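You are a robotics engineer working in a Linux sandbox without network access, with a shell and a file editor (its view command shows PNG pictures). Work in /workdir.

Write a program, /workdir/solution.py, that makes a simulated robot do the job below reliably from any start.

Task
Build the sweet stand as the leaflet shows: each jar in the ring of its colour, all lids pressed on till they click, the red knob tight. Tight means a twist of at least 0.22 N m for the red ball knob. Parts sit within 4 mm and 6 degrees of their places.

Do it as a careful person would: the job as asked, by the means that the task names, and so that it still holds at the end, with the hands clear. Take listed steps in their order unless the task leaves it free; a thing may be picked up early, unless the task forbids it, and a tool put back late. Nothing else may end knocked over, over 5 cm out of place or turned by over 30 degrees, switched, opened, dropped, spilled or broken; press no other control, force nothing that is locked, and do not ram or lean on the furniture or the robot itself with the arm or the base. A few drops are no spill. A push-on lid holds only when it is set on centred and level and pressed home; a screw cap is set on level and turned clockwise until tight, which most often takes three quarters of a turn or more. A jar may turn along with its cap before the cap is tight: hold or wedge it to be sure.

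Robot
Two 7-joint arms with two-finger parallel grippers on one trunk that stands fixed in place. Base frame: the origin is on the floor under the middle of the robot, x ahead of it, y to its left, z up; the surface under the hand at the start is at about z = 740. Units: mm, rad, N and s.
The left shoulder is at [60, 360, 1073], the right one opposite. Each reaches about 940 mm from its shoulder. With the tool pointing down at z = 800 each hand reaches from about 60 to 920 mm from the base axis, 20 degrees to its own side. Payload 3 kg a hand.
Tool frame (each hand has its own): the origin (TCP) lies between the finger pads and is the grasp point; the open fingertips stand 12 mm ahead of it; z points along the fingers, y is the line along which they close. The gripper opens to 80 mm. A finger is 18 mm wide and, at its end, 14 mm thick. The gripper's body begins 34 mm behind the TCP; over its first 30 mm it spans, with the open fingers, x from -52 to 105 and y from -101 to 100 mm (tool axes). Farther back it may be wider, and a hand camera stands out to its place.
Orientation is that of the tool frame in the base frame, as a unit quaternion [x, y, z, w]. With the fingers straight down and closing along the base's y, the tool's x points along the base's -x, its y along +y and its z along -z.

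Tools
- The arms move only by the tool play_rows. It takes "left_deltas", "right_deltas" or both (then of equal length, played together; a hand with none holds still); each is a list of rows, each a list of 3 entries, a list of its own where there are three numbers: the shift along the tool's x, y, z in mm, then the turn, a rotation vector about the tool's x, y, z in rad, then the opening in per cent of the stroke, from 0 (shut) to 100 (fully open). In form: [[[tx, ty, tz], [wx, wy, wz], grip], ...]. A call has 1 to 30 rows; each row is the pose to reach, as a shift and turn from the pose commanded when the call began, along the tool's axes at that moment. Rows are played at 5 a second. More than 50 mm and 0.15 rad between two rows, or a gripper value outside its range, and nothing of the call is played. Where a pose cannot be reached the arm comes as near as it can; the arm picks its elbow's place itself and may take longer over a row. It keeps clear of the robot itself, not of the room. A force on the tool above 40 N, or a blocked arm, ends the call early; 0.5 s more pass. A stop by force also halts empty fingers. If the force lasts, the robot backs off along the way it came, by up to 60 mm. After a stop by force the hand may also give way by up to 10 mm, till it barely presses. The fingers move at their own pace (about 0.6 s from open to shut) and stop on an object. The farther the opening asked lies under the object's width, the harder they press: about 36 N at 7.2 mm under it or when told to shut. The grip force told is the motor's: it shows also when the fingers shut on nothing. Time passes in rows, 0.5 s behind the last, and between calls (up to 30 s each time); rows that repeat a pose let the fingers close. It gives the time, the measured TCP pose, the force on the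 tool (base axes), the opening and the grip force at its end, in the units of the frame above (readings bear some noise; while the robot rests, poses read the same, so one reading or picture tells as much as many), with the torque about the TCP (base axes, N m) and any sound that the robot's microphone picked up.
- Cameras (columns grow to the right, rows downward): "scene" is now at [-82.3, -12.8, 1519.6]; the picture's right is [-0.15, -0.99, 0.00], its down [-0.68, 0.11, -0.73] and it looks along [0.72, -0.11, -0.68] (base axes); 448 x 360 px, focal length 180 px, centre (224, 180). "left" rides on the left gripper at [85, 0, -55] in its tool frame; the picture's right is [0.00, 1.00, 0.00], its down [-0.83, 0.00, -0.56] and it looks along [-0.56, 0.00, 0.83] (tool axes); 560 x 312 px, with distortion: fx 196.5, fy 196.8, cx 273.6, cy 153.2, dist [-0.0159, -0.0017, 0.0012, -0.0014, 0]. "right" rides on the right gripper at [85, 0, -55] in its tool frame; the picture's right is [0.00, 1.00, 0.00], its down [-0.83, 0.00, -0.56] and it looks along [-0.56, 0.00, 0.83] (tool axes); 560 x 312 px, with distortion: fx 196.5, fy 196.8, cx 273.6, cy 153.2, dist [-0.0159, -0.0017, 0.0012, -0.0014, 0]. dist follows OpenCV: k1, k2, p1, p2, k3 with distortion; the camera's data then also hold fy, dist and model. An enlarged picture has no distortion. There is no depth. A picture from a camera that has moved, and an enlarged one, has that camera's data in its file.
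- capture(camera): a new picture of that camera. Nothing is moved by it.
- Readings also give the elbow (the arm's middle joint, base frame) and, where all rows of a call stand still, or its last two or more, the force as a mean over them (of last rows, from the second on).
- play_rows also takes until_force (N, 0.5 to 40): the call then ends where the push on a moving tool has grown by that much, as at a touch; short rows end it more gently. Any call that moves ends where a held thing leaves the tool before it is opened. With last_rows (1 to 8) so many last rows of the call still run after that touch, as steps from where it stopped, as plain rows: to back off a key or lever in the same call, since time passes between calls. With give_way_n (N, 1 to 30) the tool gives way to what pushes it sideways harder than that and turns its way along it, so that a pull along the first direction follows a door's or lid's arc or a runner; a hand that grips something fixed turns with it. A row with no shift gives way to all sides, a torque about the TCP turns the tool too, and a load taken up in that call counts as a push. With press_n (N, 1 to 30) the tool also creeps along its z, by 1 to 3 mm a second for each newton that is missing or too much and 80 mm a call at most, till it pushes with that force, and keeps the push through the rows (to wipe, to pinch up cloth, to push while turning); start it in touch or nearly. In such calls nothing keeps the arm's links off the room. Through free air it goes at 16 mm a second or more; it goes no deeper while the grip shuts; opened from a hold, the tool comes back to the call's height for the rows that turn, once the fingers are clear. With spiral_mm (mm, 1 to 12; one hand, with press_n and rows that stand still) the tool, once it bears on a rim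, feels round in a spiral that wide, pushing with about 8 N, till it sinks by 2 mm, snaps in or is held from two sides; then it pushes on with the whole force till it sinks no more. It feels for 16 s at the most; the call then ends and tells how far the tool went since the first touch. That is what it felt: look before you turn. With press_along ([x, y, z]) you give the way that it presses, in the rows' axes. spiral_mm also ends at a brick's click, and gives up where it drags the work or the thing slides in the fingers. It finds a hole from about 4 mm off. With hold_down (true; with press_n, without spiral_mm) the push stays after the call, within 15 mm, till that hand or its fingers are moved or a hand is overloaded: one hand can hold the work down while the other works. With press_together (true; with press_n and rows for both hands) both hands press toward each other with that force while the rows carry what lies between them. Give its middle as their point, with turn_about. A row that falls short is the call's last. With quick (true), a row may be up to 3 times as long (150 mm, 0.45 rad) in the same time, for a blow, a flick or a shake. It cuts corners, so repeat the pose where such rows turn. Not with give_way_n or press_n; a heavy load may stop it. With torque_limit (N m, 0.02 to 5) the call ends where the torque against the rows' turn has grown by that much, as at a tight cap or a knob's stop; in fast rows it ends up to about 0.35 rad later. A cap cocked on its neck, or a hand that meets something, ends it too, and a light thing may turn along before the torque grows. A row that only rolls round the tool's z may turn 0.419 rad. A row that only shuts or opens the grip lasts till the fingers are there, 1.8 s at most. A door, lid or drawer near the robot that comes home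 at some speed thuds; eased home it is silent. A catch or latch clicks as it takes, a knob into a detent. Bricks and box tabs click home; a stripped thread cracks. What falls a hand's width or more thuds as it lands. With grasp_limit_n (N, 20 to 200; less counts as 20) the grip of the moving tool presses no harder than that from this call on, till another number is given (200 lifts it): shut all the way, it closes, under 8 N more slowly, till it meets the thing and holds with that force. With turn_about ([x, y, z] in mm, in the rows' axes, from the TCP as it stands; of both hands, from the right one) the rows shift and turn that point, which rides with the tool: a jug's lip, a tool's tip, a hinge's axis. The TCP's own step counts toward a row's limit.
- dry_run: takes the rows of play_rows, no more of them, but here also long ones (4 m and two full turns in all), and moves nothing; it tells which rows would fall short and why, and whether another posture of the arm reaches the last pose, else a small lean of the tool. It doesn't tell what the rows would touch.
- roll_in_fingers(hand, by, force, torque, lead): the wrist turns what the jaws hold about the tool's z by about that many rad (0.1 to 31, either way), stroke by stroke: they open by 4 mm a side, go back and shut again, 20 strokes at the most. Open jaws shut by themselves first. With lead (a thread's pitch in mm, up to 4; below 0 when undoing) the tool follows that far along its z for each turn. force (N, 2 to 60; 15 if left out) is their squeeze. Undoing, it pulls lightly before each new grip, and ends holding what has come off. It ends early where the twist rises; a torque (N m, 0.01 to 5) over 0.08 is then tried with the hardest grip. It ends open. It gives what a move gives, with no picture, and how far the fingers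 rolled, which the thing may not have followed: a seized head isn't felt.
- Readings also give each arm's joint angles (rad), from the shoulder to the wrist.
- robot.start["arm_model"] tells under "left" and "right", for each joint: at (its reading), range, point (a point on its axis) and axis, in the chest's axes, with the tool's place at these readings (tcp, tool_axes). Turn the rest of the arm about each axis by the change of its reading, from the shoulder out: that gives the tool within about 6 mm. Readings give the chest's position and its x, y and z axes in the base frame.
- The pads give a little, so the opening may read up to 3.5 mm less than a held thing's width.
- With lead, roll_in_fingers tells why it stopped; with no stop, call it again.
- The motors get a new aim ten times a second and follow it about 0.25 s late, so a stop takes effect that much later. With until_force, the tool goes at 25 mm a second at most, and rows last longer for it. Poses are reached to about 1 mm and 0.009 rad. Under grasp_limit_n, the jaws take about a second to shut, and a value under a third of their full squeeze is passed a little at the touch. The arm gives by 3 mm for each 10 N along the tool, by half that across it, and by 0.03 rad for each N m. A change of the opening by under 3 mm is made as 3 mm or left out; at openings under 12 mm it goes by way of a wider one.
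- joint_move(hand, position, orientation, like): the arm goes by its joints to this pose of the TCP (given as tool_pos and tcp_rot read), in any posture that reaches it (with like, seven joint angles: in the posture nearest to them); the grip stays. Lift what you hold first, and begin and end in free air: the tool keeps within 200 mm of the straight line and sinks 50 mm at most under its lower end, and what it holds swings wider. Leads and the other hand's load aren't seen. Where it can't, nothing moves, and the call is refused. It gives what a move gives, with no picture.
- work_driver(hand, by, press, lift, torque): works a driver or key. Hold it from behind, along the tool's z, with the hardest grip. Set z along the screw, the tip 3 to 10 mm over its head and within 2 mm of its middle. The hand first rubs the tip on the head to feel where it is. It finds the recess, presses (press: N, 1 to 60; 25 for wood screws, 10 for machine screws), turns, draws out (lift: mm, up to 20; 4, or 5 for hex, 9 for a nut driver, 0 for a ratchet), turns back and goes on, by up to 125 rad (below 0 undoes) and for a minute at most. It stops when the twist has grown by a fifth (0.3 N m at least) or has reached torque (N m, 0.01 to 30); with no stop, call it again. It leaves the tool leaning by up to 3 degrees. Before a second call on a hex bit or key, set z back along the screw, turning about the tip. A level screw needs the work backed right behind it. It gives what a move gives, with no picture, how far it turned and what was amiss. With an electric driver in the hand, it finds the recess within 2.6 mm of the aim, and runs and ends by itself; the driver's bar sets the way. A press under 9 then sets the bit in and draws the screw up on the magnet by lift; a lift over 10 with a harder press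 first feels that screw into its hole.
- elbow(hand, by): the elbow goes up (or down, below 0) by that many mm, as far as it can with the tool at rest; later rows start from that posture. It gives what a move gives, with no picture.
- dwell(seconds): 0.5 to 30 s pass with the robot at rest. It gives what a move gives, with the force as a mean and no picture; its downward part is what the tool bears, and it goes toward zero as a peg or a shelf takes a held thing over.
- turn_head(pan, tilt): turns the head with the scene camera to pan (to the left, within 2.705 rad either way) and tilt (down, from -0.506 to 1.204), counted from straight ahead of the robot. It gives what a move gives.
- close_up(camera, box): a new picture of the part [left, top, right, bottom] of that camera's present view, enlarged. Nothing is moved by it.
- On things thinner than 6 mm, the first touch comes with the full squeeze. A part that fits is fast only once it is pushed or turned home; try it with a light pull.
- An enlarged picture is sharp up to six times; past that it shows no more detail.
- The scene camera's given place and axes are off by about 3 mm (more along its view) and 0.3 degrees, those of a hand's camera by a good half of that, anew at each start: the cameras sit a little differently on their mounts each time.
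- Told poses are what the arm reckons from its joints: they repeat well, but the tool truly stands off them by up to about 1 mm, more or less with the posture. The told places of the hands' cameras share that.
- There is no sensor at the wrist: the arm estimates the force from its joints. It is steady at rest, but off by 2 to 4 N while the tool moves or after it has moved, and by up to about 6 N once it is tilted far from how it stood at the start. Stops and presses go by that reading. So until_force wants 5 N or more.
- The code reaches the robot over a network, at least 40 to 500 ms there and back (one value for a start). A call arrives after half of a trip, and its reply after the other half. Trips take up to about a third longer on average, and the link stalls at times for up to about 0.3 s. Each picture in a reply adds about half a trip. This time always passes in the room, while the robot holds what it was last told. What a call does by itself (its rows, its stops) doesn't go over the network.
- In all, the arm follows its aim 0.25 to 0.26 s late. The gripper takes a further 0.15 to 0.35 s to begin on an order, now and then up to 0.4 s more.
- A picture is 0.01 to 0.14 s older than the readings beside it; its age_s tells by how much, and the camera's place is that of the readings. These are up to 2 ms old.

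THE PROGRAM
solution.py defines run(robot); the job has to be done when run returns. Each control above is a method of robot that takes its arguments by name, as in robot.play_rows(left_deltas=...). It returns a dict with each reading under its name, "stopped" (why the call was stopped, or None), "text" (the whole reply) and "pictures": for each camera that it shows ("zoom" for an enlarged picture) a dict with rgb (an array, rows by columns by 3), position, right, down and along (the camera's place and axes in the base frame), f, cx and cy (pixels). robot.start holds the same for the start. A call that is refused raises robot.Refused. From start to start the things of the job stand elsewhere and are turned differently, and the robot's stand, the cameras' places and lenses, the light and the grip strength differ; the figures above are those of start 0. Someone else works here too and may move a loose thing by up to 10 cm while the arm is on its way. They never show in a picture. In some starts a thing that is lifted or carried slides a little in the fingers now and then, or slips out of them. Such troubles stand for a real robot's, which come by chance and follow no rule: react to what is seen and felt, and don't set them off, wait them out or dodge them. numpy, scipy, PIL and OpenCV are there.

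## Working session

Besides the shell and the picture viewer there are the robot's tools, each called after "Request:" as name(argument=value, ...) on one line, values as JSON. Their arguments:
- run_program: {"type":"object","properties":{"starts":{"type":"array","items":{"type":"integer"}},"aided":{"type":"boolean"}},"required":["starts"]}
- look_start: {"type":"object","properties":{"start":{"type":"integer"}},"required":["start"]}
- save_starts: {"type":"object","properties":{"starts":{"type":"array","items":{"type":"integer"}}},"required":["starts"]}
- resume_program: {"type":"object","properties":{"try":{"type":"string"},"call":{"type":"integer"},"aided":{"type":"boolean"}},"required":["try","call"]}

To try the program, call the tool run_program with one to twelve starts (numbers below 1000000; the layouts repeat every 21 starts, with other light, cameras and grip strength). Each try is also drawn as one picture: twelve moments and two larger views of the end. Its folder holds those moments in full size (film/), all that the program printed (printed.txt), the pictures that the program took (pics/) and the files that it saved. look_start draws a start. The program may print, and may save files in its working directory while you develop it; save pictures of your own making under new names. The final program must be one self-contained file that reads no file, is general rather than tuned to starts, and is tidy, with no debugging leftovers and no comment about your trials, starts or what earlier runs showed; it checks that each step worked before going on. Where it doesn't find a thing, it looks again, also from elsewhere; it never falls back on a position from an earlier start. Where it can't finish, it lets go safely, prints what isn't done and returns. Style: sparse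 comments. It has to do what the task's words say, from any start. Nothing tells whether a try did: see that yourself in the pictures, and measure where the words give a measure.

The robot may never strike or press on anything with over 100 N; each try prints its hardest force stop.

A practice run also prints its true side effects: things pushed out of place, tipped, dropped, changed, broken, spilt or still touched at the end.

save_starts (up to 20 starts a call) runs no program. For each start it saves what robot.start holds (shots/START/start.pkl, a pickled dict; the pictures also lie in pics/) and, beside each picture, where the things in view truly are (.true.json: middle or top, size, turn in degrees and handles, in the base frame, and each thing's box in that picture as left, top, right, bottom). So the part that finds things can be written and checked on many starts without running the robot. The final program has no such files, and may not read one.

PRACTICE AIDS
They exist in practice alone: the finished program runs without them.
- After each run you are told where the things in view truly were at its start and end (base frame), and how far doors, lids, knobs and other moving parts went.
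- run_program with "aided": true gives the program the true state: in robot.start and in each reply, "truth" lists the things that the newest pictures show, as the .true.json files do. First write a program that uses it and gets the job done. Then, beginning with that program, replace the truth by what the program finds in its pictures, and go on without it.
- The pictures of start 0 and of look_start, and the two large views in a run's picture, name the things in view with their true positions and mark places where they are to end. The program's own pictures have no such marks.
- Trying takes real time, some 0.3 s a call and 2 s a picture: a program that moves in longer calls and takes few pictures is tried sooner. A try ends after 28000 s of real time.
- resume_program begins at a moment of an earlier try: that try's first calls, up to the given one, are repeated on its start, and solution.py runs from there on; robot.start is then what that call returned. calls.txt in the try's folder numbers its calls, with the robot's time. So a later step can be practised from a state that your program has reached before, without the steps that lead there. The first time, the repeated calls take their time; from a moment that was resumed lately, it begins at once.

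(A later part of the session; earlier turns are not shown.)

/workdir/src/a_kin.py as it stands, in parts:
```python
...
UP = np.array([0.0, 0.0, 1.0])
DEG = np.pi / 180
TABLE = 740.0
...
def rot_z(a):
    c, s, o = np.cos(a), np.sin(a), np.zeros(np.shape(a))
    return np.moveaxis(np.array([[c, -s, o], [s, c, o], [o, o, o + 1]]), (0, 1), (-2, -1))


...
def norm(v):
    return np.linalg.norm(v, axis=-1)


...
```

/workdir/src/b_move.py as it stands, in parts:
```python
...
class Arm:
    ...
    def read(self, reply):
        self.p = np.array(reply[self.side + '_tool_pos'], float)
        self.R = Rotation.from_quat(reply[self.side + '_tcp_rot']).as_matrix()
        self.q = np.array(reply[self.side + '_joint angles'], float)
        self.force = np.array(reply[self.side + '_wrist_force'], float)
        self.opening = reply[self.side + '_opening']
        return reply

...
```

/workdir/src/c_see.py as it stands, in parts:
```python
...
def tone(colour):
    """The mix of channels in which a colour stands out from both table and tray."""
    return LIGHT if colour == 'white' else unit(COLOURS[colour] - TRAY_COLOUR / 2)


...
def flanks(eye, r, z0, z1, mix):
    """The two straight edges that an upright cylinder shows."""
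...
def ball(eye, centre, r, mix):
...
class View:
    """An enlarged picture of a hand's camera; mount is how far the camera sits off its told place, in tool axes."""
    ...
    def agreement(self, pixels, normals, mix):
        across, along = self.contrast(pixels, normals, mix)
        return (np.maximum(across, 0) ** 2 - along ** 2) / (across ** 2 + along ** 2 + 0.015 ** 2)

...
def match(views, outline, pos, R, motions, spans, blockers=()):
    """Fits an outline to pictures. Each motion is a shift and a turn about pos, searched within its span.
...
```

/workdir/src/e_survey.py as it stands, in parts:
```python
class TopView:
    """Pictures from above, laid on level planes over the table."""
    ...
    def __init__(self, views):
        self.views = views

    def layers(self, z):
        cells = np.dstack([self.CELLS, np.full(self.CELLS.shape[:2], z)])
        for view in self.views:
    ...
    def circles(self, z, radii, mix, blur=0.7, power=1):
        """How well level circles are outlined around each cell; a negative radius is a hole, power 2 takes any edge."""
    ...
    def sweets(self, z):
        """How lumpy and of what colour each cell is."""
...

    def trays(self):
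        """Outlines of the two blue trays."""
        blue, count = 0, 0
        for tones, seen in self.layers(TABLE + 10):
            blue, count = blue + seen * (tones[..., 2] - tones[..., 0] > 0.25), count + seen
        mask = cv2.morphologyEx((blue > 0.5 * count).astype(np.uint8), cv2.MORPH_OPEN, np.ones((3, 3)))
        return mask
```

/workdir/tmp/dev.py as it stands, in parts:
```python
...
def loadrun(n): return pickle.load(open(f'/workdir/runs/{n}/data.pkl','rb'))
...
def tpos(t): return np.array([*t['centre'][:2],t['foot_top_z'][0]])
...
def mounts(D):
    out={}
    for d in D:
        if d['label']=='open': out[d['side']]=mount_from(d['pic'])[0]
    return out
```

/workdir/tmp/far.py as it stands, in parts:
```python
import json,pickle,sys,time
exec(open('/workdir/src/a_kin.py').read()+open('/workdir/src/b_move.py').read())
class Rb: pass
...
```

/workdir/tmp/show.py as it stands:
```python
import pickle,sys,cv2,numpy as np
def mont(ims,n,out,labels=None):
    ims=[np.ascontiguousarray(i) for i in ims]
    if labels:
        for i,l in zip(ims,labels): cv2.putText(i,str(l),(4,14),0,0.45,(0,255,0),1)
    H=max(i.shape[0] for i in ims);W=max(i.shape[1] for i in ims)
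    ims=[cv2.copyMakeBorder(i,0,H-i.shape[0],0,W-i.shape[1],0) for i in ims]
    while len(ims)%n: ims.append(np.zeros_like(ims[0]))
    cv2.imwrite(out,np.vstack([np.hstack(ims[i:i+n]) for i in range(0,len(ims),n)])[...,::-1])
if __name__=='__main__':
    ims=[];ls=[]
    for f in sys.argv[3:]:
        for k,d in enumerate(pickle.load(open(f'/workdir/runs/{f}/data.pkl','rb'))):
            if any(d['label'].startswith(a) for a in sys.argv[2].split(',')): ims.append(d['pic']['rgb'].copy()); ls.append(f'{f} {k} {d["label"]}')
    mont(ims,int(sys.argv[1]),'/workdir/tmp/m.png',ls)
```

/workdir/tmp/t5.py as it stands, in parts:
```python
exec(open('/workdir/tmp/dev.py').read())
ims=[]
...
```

View /workdir/tmp/m.png

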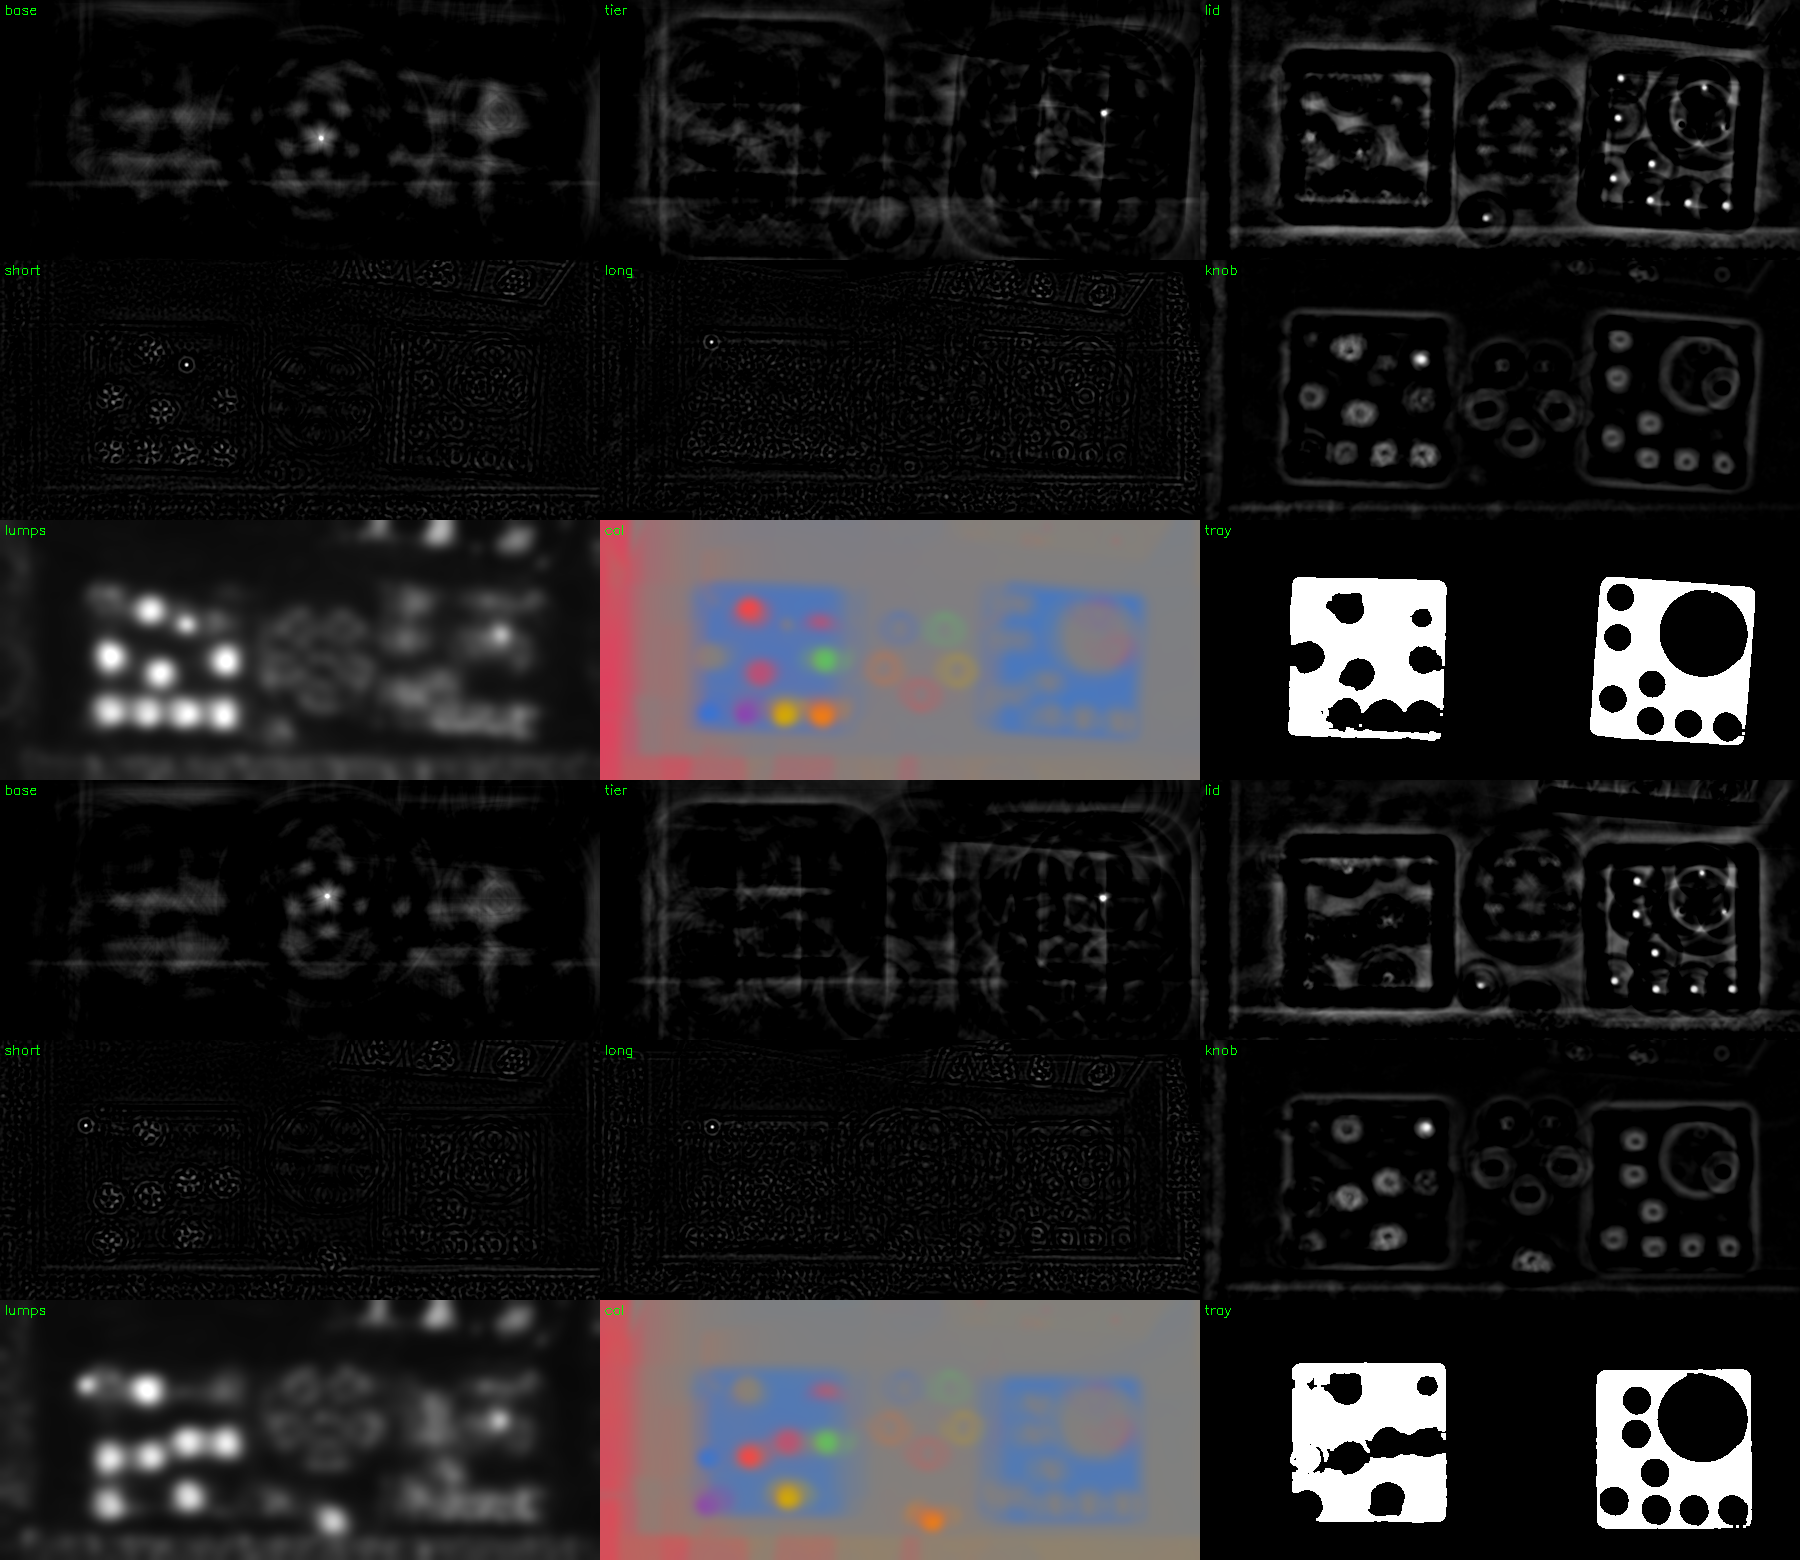

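```bash
cd /workdir && cat > src/d_parts.py <<'E'


class Kind(NamedTuple):
    shape: tuple  # cylinders as radius, bottom, top
    grip: float  # height of the grasp over the foot
    width: float  # opening when held
    wide: float  # opening on the way in
    pitches: tuple  # how the fingers may lean when the part is fitted
    rise: float  # height over its place from which it comes straight down


JAR = Kind(((27, 0, 57), (21.5, 57, 75)), 70, 41, 56, (0, 10, 5, 20, 30, 35), 60)
LID = Kind(((25.5, 0, 13), (8, 13, 28)), 21.5, 14.6, 34, (0, 10, 5, 20, 30, 35), 50)
LONG = Kind(((10, 0, 125),), 113, 19.4, 40, (55, 60), 252)
SHORT = Kind(((10, 0, 60),), 51, 19.4, 40, (0, 10, 20), 90)
TIER = Kind(((86, 0, 13), (12, 0, 40)), 29, 23.7, 42, (-45, -50, -40), 127)
KNOB = Kind(((16.5, 0, 36),), 21, 32, 50, (0,), 30)
BASE = Kind(((112, 0, 44), (5, 0, 269)), 248, 10, 36, (0, 10, 20), 40)

PLATE, TIER_PLATE, RING_HEIGHT, LID_SEAT, ROD_TOP = 36, 5, 8, 66, 269
LOWER = {'blue': 36, 'green': -36, 'orange': 108, 'yellow': -108, 'red': 180}
UPPER = {'purple': 0, 'white': 120, 'pink': -120}


def polar(r, azimuth, z):
    return np.array([r * np.cos(azimuth * DEG), r * np.sin(azimuth * DEG), z])


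def rod_outline(eye):
    top = arc(eye, ROD_TOP * UP, 2.8, ANY)
    return np.vstack([top, flanks(eye, 5, ROD_TOP - 35, ROD_TOP - 11, ANY)])


class Part:
    def __init__(self, name, kind, colour=None):
        self.name, self.kind, self.colour = name, kind, colour
        self.radius, self.height = kind.shape[0][0], kind.shape[-1][2]
        self.pos, self.yaw = None, 0.0
        self.on_stand = self.done = False

    def cylinders(self):
        x, y, z = self.pos
        return [(x, y, r, z + z0, z + z1) for r, z0, z1 in self.kind.shape]

    def balls(self):
        rows = []
        for r, z0, z1 in self.kind.shape:
            if r < 17:
                rows += [(0, 0, z, r) for z in np.linspace(z0 + 6, z1 - 6, int((z1 - z0) / 8) + 1)]
            else:
                rows += [(*polar(r - 6, a, z), 6.5) for a in np.linspace(0, 360, int(0.6 * r), endpoint=False)
                         for z in np.linspace(z0 + 6, z1 - 6, int((z1 - z0) / 16) + 1)]
        return np.array(rows, float)

    def ring(self, colour):
        """Middle of the floor of one of this plate's rings."""
        local = polar(76, LOWER[colour], PLATE) if self.kind is BASE else polar(52, UPPER[colour], TIER_PLATE)
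        return self.pos + rot_z(self.yaw) @ local

    def outline(self, eye):
        top = self.height * UP
        if self.kind is BASE:
            rows = [arc(eye, PLATE * UP, 112, ANY)] + [ring(eye, polar(76, a, PLATE), c) for c, a in LOWER.items()]
        elif self.kind is TIER:
            rows = [ring(eye, polar(52, UPPER[c], TIER_PLATE), c) for c in ('purple', 'pink')]
            rows += [arc(eye, TIER_PLATE * UP, 86, ANY)]
        elif self.kind is JAR:
            mix = ANY if self.colour == 'white' else tone(self.colour)
            rows = [arc(eye, 12 * UP, 27, mix, 1), arc(eye, 32 * UP, 27, ANY, 1), flanks(eye, 27, 12, 32, mix)]
        elif self.kind is LID:
            rows = [arc(eye, 11 * UP, 25.5, ANY)]
        elif self.kind is KNOB:
            rows = [ball(eye, 20.5 * UP, 16.2, tone('red'))]
            rows = [rows[0][(rows[0][:, 0, 2] < 32) & (rows[0][:, 0, 2] > 9)]]
        else:
            rows = [flanks(eye, 10, self.height - 58, self.height, ANY), arc(eye, top, 10, ANY, int(eye[2] < top[2] + 15))]
            if eye[2] > top[2] + 15:
                rows += [arc(eye, top, 5.6, LIGHT, inner=True)]
        return np.vstack(rows)
E
python3 - <<'E'
s=open('/workdir/src/a_kin.py').read()
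if 'NamedTuple' not in s: s="from typing import NamedTuple\n\n"+s
open('/workdir/src/a_kin.py','w').write(s)
s=open('/workdir/src/e_survey.py').read()
a=s.index("    def trays(self)")
s=s[:a]+'''    def trays(self):
        """Corners of the two blue trays, the left one first."""
        blue, count = 0, 0
        for tones, seen in self.layers(TABLE + 10):
            blue, count = blue + seen * (tones[..., 2] - tones[..., 0] > 0.25), count + seen
        mask = cv2.morphologyEx((blue > 0.5 * count).astype(np.uint8), cv2.MORPH_OPEN, np.ones((3, 3)))
        _, labels, stats, _ = cv2.connectedComponentsWithStats(mask)
        large = (labels > 0) & (stats[labels, cv2.CC_STAT_AREA] > 1200)
        halves = [self.CELLS[large & (side * (self.CELLS[..., 1] + 170) > 0)] for side in (1, -1)]
        return [cv2.boxPoints(cv2.minAreaRect(cells.astype(np.float32))) for cells in halves if len(cells) > 5000]

    def claim(self, score, radius, least):
        """The best cell that no other part takes up, if it is good enough."""
        score = np.where(self.room > radius - 4, score, -1)
        if score.max() < least:
            return None
        cell = self.CELLS.reshape(-1, 2)[score.argmax()]
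        self.room = np.minimum(self.room, norm(self.CELLS - cell) - radius)
        return cell

    def find(self, parts, trays):
        """Sets the places of the parts; those not seen get None."""
        lumps, colours = self.sweets(TABLE + 55)
        detectors = {
            BASE: lambda: (self.circles(TABLE + PLATE, [112], LIGHT, power=2), 0.14),
            TIER: lambda: (self.circles(TABLE + 8, [86], LIGHT), 0.4),
            LONG: lambda: (self.circles(TABLE + 127, [10, -5.5], LIGHT, 0.5), 0.3),
            SHORT: lambda: (self.circles(TABLE + 62, [10, -5.5], LIGHT, 0.5), 0.35),
            LID: lambda: (self.circles(TABLE + 14, [25.5], LIGHT) - lumps / 2, 0.33),
            KNOB: lambda: (self.circles(TABLE + 24, [17], tone('red'), 1) - lumps, 0.4)}
        for kind, detector in detectors.items():
            wanted = [part for part in parts if part.kind is kind]
            score, least = detector() if wanted else (None, None)
            for part in wanted:
                part.pos = self.claim(score, part.radius, least)
        jars = [part for part in parts if part.kind is JAR]
        lumps[(self.CELLS[..., 0] > 900) & (self.CELLS[..., 1] < -200)] = 0
        cells = [cell for cell in (self.claim(lumps, 24, 0.15) for _ in jars) if cell is not None]
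        for jar in jars:
            jar.pos = None
        if cells:
            seen = colours[tuple(((cells - self.CELLS[0, 0]) / self.STEP).astype(int).T)]
            misfit = norm(seen[:, None] - [COLOURS[jar.colour] for jar in jars])
            for i, j in zip(*linear_sum_assignment(misfit ** 2)):
                jars[j].pos = cells[i] if misfit[i, j] < 0.4 else None
        for part in parts:
            if part.pos is not None:
                self.refine(part, trays)

    def refine(self, part, trays):
        pos = np.append(part.pos, TABLE if part.kind is BASE else floor_at(part.pos, trays))
        if part.kind in (BASE, TIER):
            yaws = np.arange(0, 360, 3) * DEG
            merit = [sum(view.agreement(*edges[1:]).sum() for view in self.views
                         for edges in [view.edges(part.outline, pos, rot_z(yaw), ())] if len(edges[0]))
                     for yaw in yaws]
            part.pos, R, _ = match(self.views, part.outline, pos, rot_z(yaws[np.argmax(merit)]), [X, Y, TURN], (4, 4, 4))
            part.yaw = np.arctan2(R[1, 0], R[0, 0])
        else:
            span = 8 if part.kind is JAR else 4
            part.pos = match(self.views, part.outline, pos, np.eye(3), [X, Y], (span, span))[0]


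def depth_in(trays, xy):
    return max(cv2.pointPolygonTest(tray, (float(xy[0]), float(xy[1])), True) for tray in trays)


def floor_at(xy, trays):
    return TABLE + 4 * (depth_in(trays, xy) > 0)
'''
s=s.replace("""        self.views = views

    def layers""","""        self.views = views
        self.room = np.full(self.CELLS.shape[:2], np.inf)

    def layers""")
open('/workdir/src/e_survey.py','w').write(s)
E
cat > tmp/t6.py <<'E'
exec(open('/workdir/tmp/dev.py').read())
def mkparts(): return [Part('base',BASE),Part('tier',TIER),Part('long',LONG),Part('short',SHORT),Part('knob',KNOB)]+[Part(c,JAR,c) for c in COLOURS]+[Part('lid',LID) for _ in range(8)]
oc=TopView.claim
def claim(self,score,radius,least):
    before=np.where(self.room>radius-4,score,-1).max(); c=oc(self,score,radius,least); after=np.where(self.room>radius-4,score,-1).max()
    log.append((radius,before,after)); return c
TopView.claim=claim
for s in sys.argv[1:]:
    D=loadrun(s); M=mounts(D); T=D[0]['truth']; log=[]
    V=[View(d['pic'],M[d['side']]) for d in D if d['label']=='survey'][:9]
    t=time.time(); top=TopView(V); trays=top.trays(); P=mkparts(); top.find(P,trays); t=time.time()-t
    out=[]
    for tr in T:
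        n=tr['name']; c=[p for p in P if p.pos is not None and (p.name==n.split()[0] or p.name==n.split()[-1])]
        if not c: out.append(n+' MISSING'); continue
        p=min(c,key=lambda p:norm(p.pos-tpos(tr))); e=p.pos-tpos(tr)
        out.append(f"{p.name} {np.hypot(*e[:2]):.1f}"+(f' dz{e[2]}' if abs(e[2])>1 else '')+(f" yaw {p.yaw/DEG-tr['yaw']-90:.1f}" if p.kind in (BASE,TIER) else ''))
    print(s,f'{t:.1f}s',', '.join(out),[p.name for p in P if p.pos is None])
    g=lambda a,b:f'{min(l[1] for l in log[a:b]):.2f}/{log[b-1][2]:.2f}'
    print('    base',g(0,1),'tier',g(1,2),'long',g(2,3),'short',g(3,4),'lids',g(4,12),'knob',g(12,13),'jars',g(13,21),[np.round(cv2.minAreaRect(t)[1]) for t in trays],trays[1][:,0].max())
E
export OPENBLAS_NUM_THREADS=1 && time python3 tmp/t6.py 010_start{1,2,4,7,9,10}
```

```text
010_start1 14.6s base 1.5 yaw -0.1, red 1.7, yellow 1.4, green 1.2, blue 2.5, orange 1.7, pink 0.3, purple 2.4, white 4.3, long 1.5, short 1.0, tier 1.5 yaw 0.2, lid 1.7, lid 1.5, lid 1.6, lid 1.6 []
    base 0.57/0.20 tier 0.76/0.29 long 0.67/0.34 short 0.77/0.36 lids 0.67/0.40 knob 0.64/0.15 jars 0.31/0.16 [array([308., 318.]), array([318., 310.])] 874.0
010_start2 12.8s base 0.9 yaw -0.4, red 1.6, yellow 3.1, green 0.8, blue 2.6, orange 3.3, pink 1.8, purple 2.9, white 7.8, long 1.3, short 0.1, tier 1.0 yaw -0.1, lid 0.8, lid 1.0, lid 1.4, lid 1.4 []
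    base 0.59/0.20 tier 0.75/0.30 long 0.66/0.31 short 0.77/0.35 lids 0.64/0.40 knob 0.66/0.16 jars 0.31/0.16 [array([312., 321.]), array([312., 322.])] 887.59894
010_start4 10.6s base 1.0 yaw 0.1, red 1.5, yellow 2.9, green 0.9, blue 2.3, orange 2.9, pink 2.2, purple 1.9, white 5.9, long 1.9, short 1.7, tier 0.6 yaw 0.1, lid 0.6, lid 0.7, lid 1.0, lid 1.3 []
    base 0.63/0.24 tier 0.76/0.29 long 0.67/0.30 short 0.83/0.33 lids 0.69/0.37 knob 0.64/0.16 jars 0.27/0.15 [array([295., 307.]), array([318., 308.])] 871.2906
010_start7 13.5s base 0.1 yaw -0.3, red 0.7, yellow 2.9, green 0.9, blue 0.4, orange 2.5, pink 4.3, purple 1.0, white 2.2, long 0.4, short 1.1, tier 1.0 yaw -0.8, lid 1.5, lid 0.4, lid 0.7, lid 0.8 []
    base 0.57/0.25 tier 0.74/0.31 long 0.70/0.29 short 0.79/0.35 lids 0.56/0.40 knob 0.66/0.16 jars 0.28/0.13 [array([318., 308.]), array([309., 319.])] 881.0219
010_start9 14.7s base 2.3 yaw 0.0, red 2.5, yellow 4.1, green 2.8, blue 3.9, orange 4.9, pink 1.3, purple 3.0, white 4.6, long 0.2, short 1.2, tier 2.4 yaw -0.4, lid 2.4, lid 1.6, lid 2.1, lid 2.7 []
    base 0.59/0.21 tier 0.78/0.33 long 0.70/0.28 short 0.80/0.33 lids 0.70/0.40 knob 0.63/0.15 jars 0.28/0.14 [array([308., 320.]), array([316., 309.])] 890.0965
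010_start10 14.4s base 1.1 yaw -0.1, red 0.9, yellow 2.1, green 0.6, blue 3.1, orange 2.3, pink 1.7, purple 2.0, white 2.0, long 0.4, short 0.6, tier 1.7 yaw 0.3, lid 0.4, lid 0.1, lid 0.9, lid 1.2 []
    base 0.60/0.20 tier 0.77/0.25 long 0.70/0.32 short 0.67/0.30 lids 0.61/0.36 knob 0.65/0.15 jars 0.26/0.13 [array([312., 320.]), array([318., 310.])] 859.9999
real	1m37.268s
user	1m27.487s
sys	0m8.241s
```

```bash
cd /workdir && ls -la . src tmp && cat src/a_kin.py src/b_move.py
```

```text
.:
total 80
drwxr-xr-x  8 agent agent  4096 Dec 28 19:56 .
drwxr-xr-x 22 root  root   4096 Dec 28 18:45 ..
-rw-r--r--  1 agent agent  5118 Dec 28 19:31 exp1.py
-rw-r--r--  1 agent agent  6909 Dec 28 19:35 exp2.py
-rw-r--r--  1 agent agent  2030 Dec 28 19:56 exp3.py
-rw-r--r--  1 agent agent   723 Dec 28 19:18 kin.py
-rw-r--r--  1 agent agent  1975 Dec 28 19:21 lib0.py
drwxr-xr-x  2 agent agent  4096 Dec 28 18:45 pics
drwxr-xr-x 16 agent agent  4096 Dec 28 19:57 runs
drwxr-xr-x 22 agent agent  4096 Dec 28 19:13 shots
-rw-r--r--  1 agent agent 16391 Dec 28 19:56 solution.py
drwxr-xr-x  2 agent agent  4096 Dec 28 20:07 src
drwxr-xr-x  3 agent agent  4096 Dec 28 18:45 start0
drwxr-xr-x  2 agent agent  4096 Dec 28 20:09 tmp

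src:
total 52
drwxr-xr-x 2 agent agent 4096 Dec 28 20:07 .
drwxr-xr-x 8 agent agent 4096 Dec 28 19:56 ..
-rw-r--r-- 1 agent agent 5539 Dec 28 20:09 a_kin.py
-rw-r--r-- 1 agent agent 8856 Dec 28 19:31 b_move.py
-rw-r--r-- 1 agent agent 9950 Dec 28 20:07 c_see.py
-rw-r--r-- 1 agent agent 3541 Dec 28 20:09 d_parts.py
-rw-r--r-- 1 agent agent 6126 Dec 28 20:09 e_survey.py

tmp:
total 15260
drwxr-xr-x 2 agent agent    4096 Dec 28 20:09 .
drwxr-xr-x 8 agent agent    4096 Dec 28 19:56 ..
-rw-r--r-- 1 agent agent     184 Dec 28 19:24 c006.npy
-rw-r--r-- 1 agent agent    1247 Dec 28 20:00 col.py
-rw-r--r-- 1 agent agent    2272 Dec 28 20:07 dev.py
-rw-r--r-- 1 agent agent    1404 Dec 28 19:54 far.py
-rw-r--r-- 1 agent agent    2908 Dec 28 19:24 geo.py
-rw-r--r-- 1 agent agent 1919537 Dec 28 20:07 m.png
-rw-r--r-- 1 agent agent 4264710 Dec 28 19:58 m2.png
-rw-r--r-- 1 agent agent    1030 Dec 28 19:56 mock.py
-rw-r--r-- 1 agent agent     644 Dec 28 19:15 mont.py
-rw-r--r-- 1 agent agent    2250 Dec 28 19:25 reach.py
-rw-r--r-- 1 agent agent    1163 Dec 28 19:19 rect.py
-rw-r--r-- 1 agent agent    1034 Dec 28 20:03 ref.pkl
-rw-r--r-- 1 agent agent     938 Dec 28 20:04 ref0.pkl
-rw-r--r-- 1 agent agent     938 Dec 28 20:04 ref1.pkl
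-rw-r--r-- 1 agent agent    1036 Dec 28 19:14 sheet.py
-rw-r--r-- 1 agent agent 3037146 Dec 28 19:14 sheet_left.png
-rw-r--r-- 1 agent agent 3186313 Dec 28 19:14 sheet_right.png
-rw-r--r-- 1 agent agent 3120423 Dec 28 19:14 sheet_scene.png
-rw-r--r-- 1 agent agent     865 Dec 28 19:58 show.py
-rw-r--r-- 1 agent agent     710 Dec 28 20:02 t1.py
-rw-r--r-- 1 agent agent     428 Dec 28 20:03 t2.py
-rw-r--r-- 1 agent agent    2839 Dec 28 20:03 t3.py
-rw-r--r-- 1 agent agent    3191 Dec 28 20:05 t4.py
-rw-r--r-- 1 agent agent     813 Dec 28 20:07 t5.py
-rw-r--r-- 1 agent agent    1503 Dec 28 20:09 t6.py
from typing import NamedTuple

import numpy as np
import cv2
from scipy.optimize import linear_sum_assignment
from scipy.signal import fftconvolve
from scipy.sparse.csgraph import dijkstra
from scipy.spatial.transform import Rotation

UP = np.array([0.0, 0.0, 1.0])
DEG = np.pi / 180
TABLE = 740.0
WALL_Y = 505.0


def rot_z(a):
    c, s, o = np.cos(a), np.sin(a), np.zeros(np.shape(a))
    return np.moveaxis(np.array([[c, -s, o], [s, c, o], [o, o, o + 1]]), (0, 1), (-2, -1))


def rot_y(a):
    c, s, o = np.cos(a), np.sin(a), np.zeros(np.shape(a))
    return np.moveaxis(np.array([[c, o, s], [o, o + 1, o], [-s, o, c]]), (0, 1), (-2, -1))


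def attitude(yaw, pitch):
    """Tool axes with level jaws; the camera faces along yaw and the fingers lean that way by pitch."""
    return rot_z(yaw) @ rot_y(np.pi - np.asarray(pitch, float))


def wrap(a):
    return (a + np.pi) % (2 * np.pi) - np.pi


def apply(R, v):
    return (R @ np.asarray(v, float)[..., None])[..., 0]


def norm(v):
    return np.linalg.norm(v, axis=-1)


class Kinematics:
    """Closed-form model of one arm; the left arm is the mirror image of the right one."""
    UPPER, FORE, HAND = np.array([82.5, 0, 316]), np.array([-82.5, 0, 384]), np.array([-88.0, 0, 207])

    def __init__(self, side, start):
        model = start['arm_model'][side]
        self.limits = np.array(model['range'])
        self.shoulder = np.array(model['point'][0]) + start['chest position']
        self.mirror = np.array([1, -1 if side == 'left' else 1, 1])

    def forward(self, q):
        """TCP, tool axes, and the arm's links as balls (centre, radius)."""
        q = np.moveaxis(np.asarray(q, float), -1, 0)
        R3 = rot_z(q[0]) @ rot_y(q[1]) @ rot_z(q[2])
        R4 = R3 @ rot_y(q[3])
        R5 = R4 @ rot_z(q[4])
        R6 = R5 @ rot_y(q[5])
        elbow = R3 @ self.UPPER
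        wrist = elbow + R4 @ self.FORE
        links = [(elbow, 85), (elbow / 2, 70)]
        links += [(wrist + R5 @ [0, y, -z], r) for y, z, r in (
            (-10, 0, 52), (35, 0, 54), (82, 0, 50), (82, 50, 42), (76, 100, 42), (55, 150, 48),
            (20, 200, 56), (0, 260, 62), (0, 330, 66))]
        links += [(wrist + R6 @ [-44, 0, 0], 50)]
        centres = np.stack([c for c, _ in links], -2) * self.mirror + self.shoulder
        tcp = (wrist + R6 @ self.HAND) * self.mirror + self.shoulder
        return tcp, R6 @ rot_z(q[6]) * np.outer(self.mirror, self.mirror), centres, np.array([r for _, r in links])

    def inverse(self, p, R, q7):
        """Joint angles with the elbow up for a given last joint; NaN where the pose is out of reach."""
        R6 = R * np.outer(self.mirror, self.mirror) @ rot_z(-q7)
        wrist = (p - self.shoulder) * self.mirror - R6 @ self.HAND
        a, b = norm(self.UPPER), norm(self.FORE)
        straight = np.arctan2(82.5, 316) + np.arctan2(82.5, 384)
        with np.errstate(invalid='ignore'):
            q4 = straight + np.arccos((norm(wrist) ** 2 - a * a - b * b) / (2 * a * b))
            v4 = rot_y(-q4) @ self.UPPER + self.FORE
            v6 = apply(np.swapaxes(R6, -1, -2), wrist)
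            spread = np.arccos(v4[..., 2] / np.hypot(v6[..., 0], v6[..., 2]))
        found = []
        for sign in (1, -1):
            q6 = wrap(sign * spread - np.arctan2(v6[..., 0], v6[..., 2]) - 1) + 1
            u = apply(rot_y(q6), v6)
            q5 = wrap(np.arctan2(0, v4[..., 0]) - np.arctan2(u[..., 1], u[..., 0]))
            R3 = R6 @ rot_y(-q6) @ rot_z(-q5) @ rot_y(-q4)
            for s in (1, -1):
                q1 = np.arctan2(s * R3[..., 1, 2], s * R3[..., 0, 2])
                q3 = np.arctan2(s * R3[..., 2, 1], -s * R3[..., 2, 0])
                q2 = s * np.arccos(np.clip(R3[..., 2, 2], -1, 1))
                found.append(np.stack([q1, q2, q3, q4, q5, q6, q7 + 0 * q1], -1))
        return np.stack(found, -2)

    def margin(self, q):
        return np.nan_to_num(np.minimum(q - self.limits[:, 0], self.limits[:, 1] - q).min(-1), nan=-1)


def box_balls(xs, ys, zs, r, step):
    axes = [np.linspace(lo + r, hi - r, max(1, int(np.ceil((hi - lo - 2 * r) / step)) + 1)) for lo, hi in (xs, ys, zs)]
    grid = np.stack(np.meshgrid(*axes), -1).reshape(-1, 3)
    return np.c_[grid, np.full(len(grid), r)]


HAND_BALLS = np.vstack([
    box_balls((-20, 20), (-102, 102), (-46, -34), 6, 9.5),
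    box_balls((-21, 21), (-104, 104), (-124, -38), 21, 20),
    box_balls((-53, -31), (-16, 16), (-100, -46), 4, 8),
    box_balls((75, 107), (-14, 14), (-82, -48), 10, 8),
    [[x, 0, -95 + (x - 30) * 0.55, 6] for x in range(30, 80, 8)],
    [[0, y, -135, 26] for y in (-68, -45, 45, 68)],
    [[0, 0, -z, 46] for z in range(135, 270, 22)],
    [[0, 0, -100, 34]]])


def hand_balls(opening):
    finger = [[x, y, z, r] for x in (-5, 5) for y, z, r in (
        (4, 8, 4.5), (10, 8, 4.5), (4, 0, 4.5), (10, 0, 4.5), (14, -8, 5), (18, -16, 5), (21, -23, 5), (20, -31, 6))]
    finger = np.array(finger) + [0, opening / 2, 0, 0]
    return np.vstack([finger, finger * [1, -1, 1, 1], HAND_BALLS])


def gap_to(cylinders, centres, radii):
    """Least distance from balls to upright cylinders given as rows of x, y, radius, bottom, top."""
    gap = np.full(centres.shape[:-2], 500.0)
    for x, y, r, z0, z1 in cylinders:
        side = np.hypot(centres[..., 0] - x, centres[..., 1] - y) - r
        end = np.abs(centres[..., 2] - (z0 + z1) / 2) - (z1 - z0) / 2
        d = np.hypot(np.maximum(side, 0), np.maximum(end, 0)) + np.minimum(np.maximum(side, end), 0)
        gap = np.minimum(gap, (d - radii).min(-1))
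    return gap


class Trouble(Exception):
    """A step did not work as planned."""


class Space:
    """What the arms keep clear of: upright cylinders, the table, the wall on the left and the leaflet."""

    def __init__(self, cylinders, leaflet_x):
        self.cylinders, self.leaflet_x = cylinders, leaflet_x

    def gap(self, centres, radii):
        x, y, z = np.moveaxis(centres, -1, 0)
        leaflet = np.maximum(np.maximum(0.92 * (self.leaflet_x - x) + 0.39 * (z - TABLE), y + 235), z - 1010)
        room = (np.minimum(leaflet, WALL_Y - y) - radii).min(-1)
        return np.minimum(room, gap_to(self.cylinders, centres, radii))

    def tool_gap(self, p, R, balls):
        """Gap of tool-borne balls to all things, and their height over the trays' rims."""
        centres = p[..., None, :] + balls[:, :3] @ np.swapaxes(R, -1, -2)
        return self.gap(centres, balls[:, 3]), (centres[..., 2] - balls[:, 3]).min(-1) - (TABLE + 12)


def shortfall(value, wanted):
    return np.maximum(0, 1 - value / wanted) ** 2


class Arm:
    LAST_JOINT = np.arange(-3.5, 1.95, 0.04)

    def __init__(self, robot, side):
        self.robot, self.side = robot, side
        self.kin = Kinematics(side, robot.start)
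        self.grip = 100.0
        self.load = np.zeros((0, 4))
        self.load_up = None
        self.rng = np.random.default_rng(0)
        self.read(robot.start)

    def read(self, reply):
        self.p = np.array(reply[self.side + '_tool_pos'], float)
        self.R = Rotation.from_quat(reply[self.side + '_tcp_rot']).as_matrix()
        self.q = np.array(reply[self.side + '_joint angles'], float)
        self.force = np.array(reply[self.side + '_wrist_force'], float)
        self.opening = reply[self.side + '_opening']
        return reply

    def cylinders(self):
        _, _, centres, radii = self.kin.forward(self.q)
        hand = np.array([[0, y, -70, 60] for y in (-60, 0, 60)] + [[0, 0, 0, 55], [80, 0, -65, 35], [0, 0, -200, 60]])
        centres, radii = np.vstack([centres, self.p + hand[:, :3] @ self.R.T]), np.r_[radii, hand[:, 3]]
        return [(x, y, r + 20, z - r - 20, z + r + 20) for (x, y, z), r in zip(centres, radii)]

    def play(self, rows, **options):
        rows = [[np.asarray(t, float).tolist(), np.asarray(w, float).tolist(), self.grip] for t, w in rows]
        return self.read(self.robot.play_rows(**{self.side + '_deltas': rows}, **options))

    def jaws(self, opening):
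        self.grip = float(np.clip(opening / 0.8, 0, 100))
        return self.play([(np.zeros(3), np.zeros(3))] * 2)

    def slide(self, shift, step=15.0, **options):
        """Straight move by a shift in base axes."""
        n = int(np.clip(np.ceil(norm(shift) / step), 1, 30))
        return self.play([(self.R.T @ shift * k / n, np.zeros(3)) for k in range(1, n + 1)], **options)

    def jump(self, p, R, like=None):
        like = self.q if like is None else like
        try:
            reply = self.robot.joint_move(hand=self.side, position=np.asarray(p).tolist(), like=like.tolist(),
                                          orientation=Rotation.from_matrix(R).as_quat().tolist())
        except self.robot.Refused as refusal:
            raise Trouble(f'{self.side} arm: {refusal}')
        self.read(reply)
        if reply['stopped']:
            raise Trouble(f'{self.side} arm stopped: {reply["stopped"]}')

    def postures(self, p, R):
        q = self.kin.inverse(p, R, self.LAST_JOINT).reshape(-1, 7)
        q = q[self.kin.margin(q) > 0.06]
        return q[(q[:, 3] > 0.68) & (np.abs(q[:, 0]) < 1.9) & (q[:, 1] > -0.9) & (np.abs(q[:, 2]) < 2.0)]

    def nearest(self, p, R, like):
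        q = self.postures(p, R)
        return q[norm(q - like).argmin()] if len(q) else None

    def strain(self, q, space):
        """Cost of postures: near things, near the joints' ends, stretched or with the elbow swung far out."""
        _, _, centres, radii = self.kin.forward(q)
        gap = np.minimum(space.gap(centres, radii), (centres[..., 2] - radii).min(-1) - TABLE - 20)
        cost = (3 * shortfall(gap, 45) + shortfall(self.kin.margin(q), 0.35) + shortfall(q[..., 3] - 0.6, 0.35)
                + 0.03 * (q[..., 4] ** 2 + q[..., 2] ** 2) + 0.004 * q[..., 6] ** 2)
        return np.where((gap > 8) & (centres[..., 0, 2] > 1080), cost, np.inf)

    def approaches(self, point, pitch, yaws, balls, rise, space, offset=np.zeros(3)):
        """For each yaw, the cost and top posture of coming straight down till the tool's point offset is at point."""
        R = attitude(yaws, pitch + 0 * yaws)
        low = point - R @ offset
        heights = np.linspace(0, rise, int(rise / 22) + 2)
        gap, floor = space.tool_gap(low + heights[:, None, None] * UP, R, balls)
        gap, floor = gap.min(0), floor.min(0)
        costs, tops = np.full(len(yaws), np.inf), [None] * len(yaws)
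        for i in np.flatnonzero((gap > 3.5) & (floor > 0)):
            q = self.postures(low[i], R[i])
            high = self.postures(low[i] + rise * UP, R[i])
            if len(q) and len(high):
                apart = norm(q[:, None] - high)
                cost = np.maximum(self.strain(q, space), self.strain(high, space)[apart.argmin(1)])
                cost += 0.3 * np.maximum(0, apart.min(1) - rise / 150) ** 2
                costs[i], tops[i] = cost.min() + 3 * shortfall(gap[i], 25), high[apart[cost.argmin()].argmin()]
        return costs, tops

    def gaps(self, q, space):
        p, R, centres, radii = self.kin.forward(q)
        gap, floor = space.tool_gap(p, R, np.vstack([hand_balls(self.opening), self.load]))
        links = np.minimum(space.gap(centres, radii), (centres[..., 2] - radii).min(-1) - TABLE - 12)
        gap = np.minimum(np.minimum(gap, floor + 5), links - 8)
        if self.load_up is not None:
            gap = np.where((R @ self.load_up)[..., 2] > np.cos(12 * DEG), gap, -50)
        return gap, p

    def route(self, goal, space):
        """Postures to pass on the way to goal, from a lazily checked roadmap."""
        ends = np.array([self.q, goal])
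        end_gap, end_p = self.gaps(ends, space)
        end_R = self.kin.forward(ends)[1]
        yaw = np.arctan2(-end_R[:, 0, 1], end_R[:, 1, 1])
        pitch = np.arctan2(-end_R[:, 2, 0], -end_R[:, 2, 2])

        def clear(a, b):
            n = int(max(np.abs(b - a)[:4].max() / 0.025, np.abs(b - a).max() / 0.07)) + 3
            gap, p = self.gaps(np.linspace(a, b, n), space)
            wanted = (end_gap - 2.5 + 0.12 * norm(p[:, None] - end_p)).min(1)
            return (gap >= np.minimum(wanted, 20)).all()

        nodes, checked = list(ends), {}
        for spread in (0, 40, 70, 110, 150, 200):
            for k in range(24 if spread else 0):
                t = (0, 1)[k % 2] if k < 8 else self.rng.random()
                like = ends[0] + t * (ends[1] - ends[0])
                p = end_p[0] + t * (end_p[1] - end_p[0]) + self.rng.normal(0, spread * (0.3 if k < 8 else 1), 3)
                p[2] = max(p[2], end_p[:, 2].min()) + self.rng.random() * 1.5 * spread
                turn = wrap(yaw[1] - yaw[0] - (ends[0, 6] - ends[1, 6]) * self.kin.mirror[1])
                turn += (ends[0, 6] - ends[1, 6]) * self.kin.mirror[1]
                heading = yaw[0] + t * turn + self.rng.normal(0, spread / 250)
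                q = self.nearest(p, attitude(heading, pitch[0] + t * (pitch[1] - pitch[0])), like)
                if q is not None and self.gaps(q, space)[0] > min(22, end_gap.min() + 5):
                    nodes.append(q)
            weight = norm((np.array(nodes)[:, None] - nodes) * [1.5, 1.5, 1, 1.5, 0.7, 0.7, 0.4]) + 0.3
            for (i, j), ok in checked.items():
                weight[i, j] = weight[j, i] = weight[i, j] if ok else 0
            for _ in range(150):
                before = dijkstra(weight, indices=1, return_predecessors=True)[1]
                if before[0] < 0:
                    break
                path = [0]
                while path[-1] != 1:
                    path.append(before[path[-1]])
                for i, j in zip(path, path[1:]):
                    key = (min(i, j), max(i, j))
                    if key not in checked:
                        checked[key] = clear(nodes[i], nodes[j])
                    if not checked[key]:
                        weight[i, j] = weight[j, i] = 0
                        break
                else:
                    return [nodes[i] for i in path]
        raise Trouble(f'no free way for the {self.side} arm')

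    def travel(self, goal, space):
        path = self.route(goal, space)
        for a, b in zip(path, path[1:]):
            length = norm(np.diff(self.kin.forward(np.array([a, b]))[0], axis=0))[0]
            n = int(max(length / 300, np.abs(b - a)[:6].max() / 1.2)) + 1
            for q in np.linspace(a, b, n + 1)[1:]:
                self.jump(*self.kin.forward(q)[:2], q)
```

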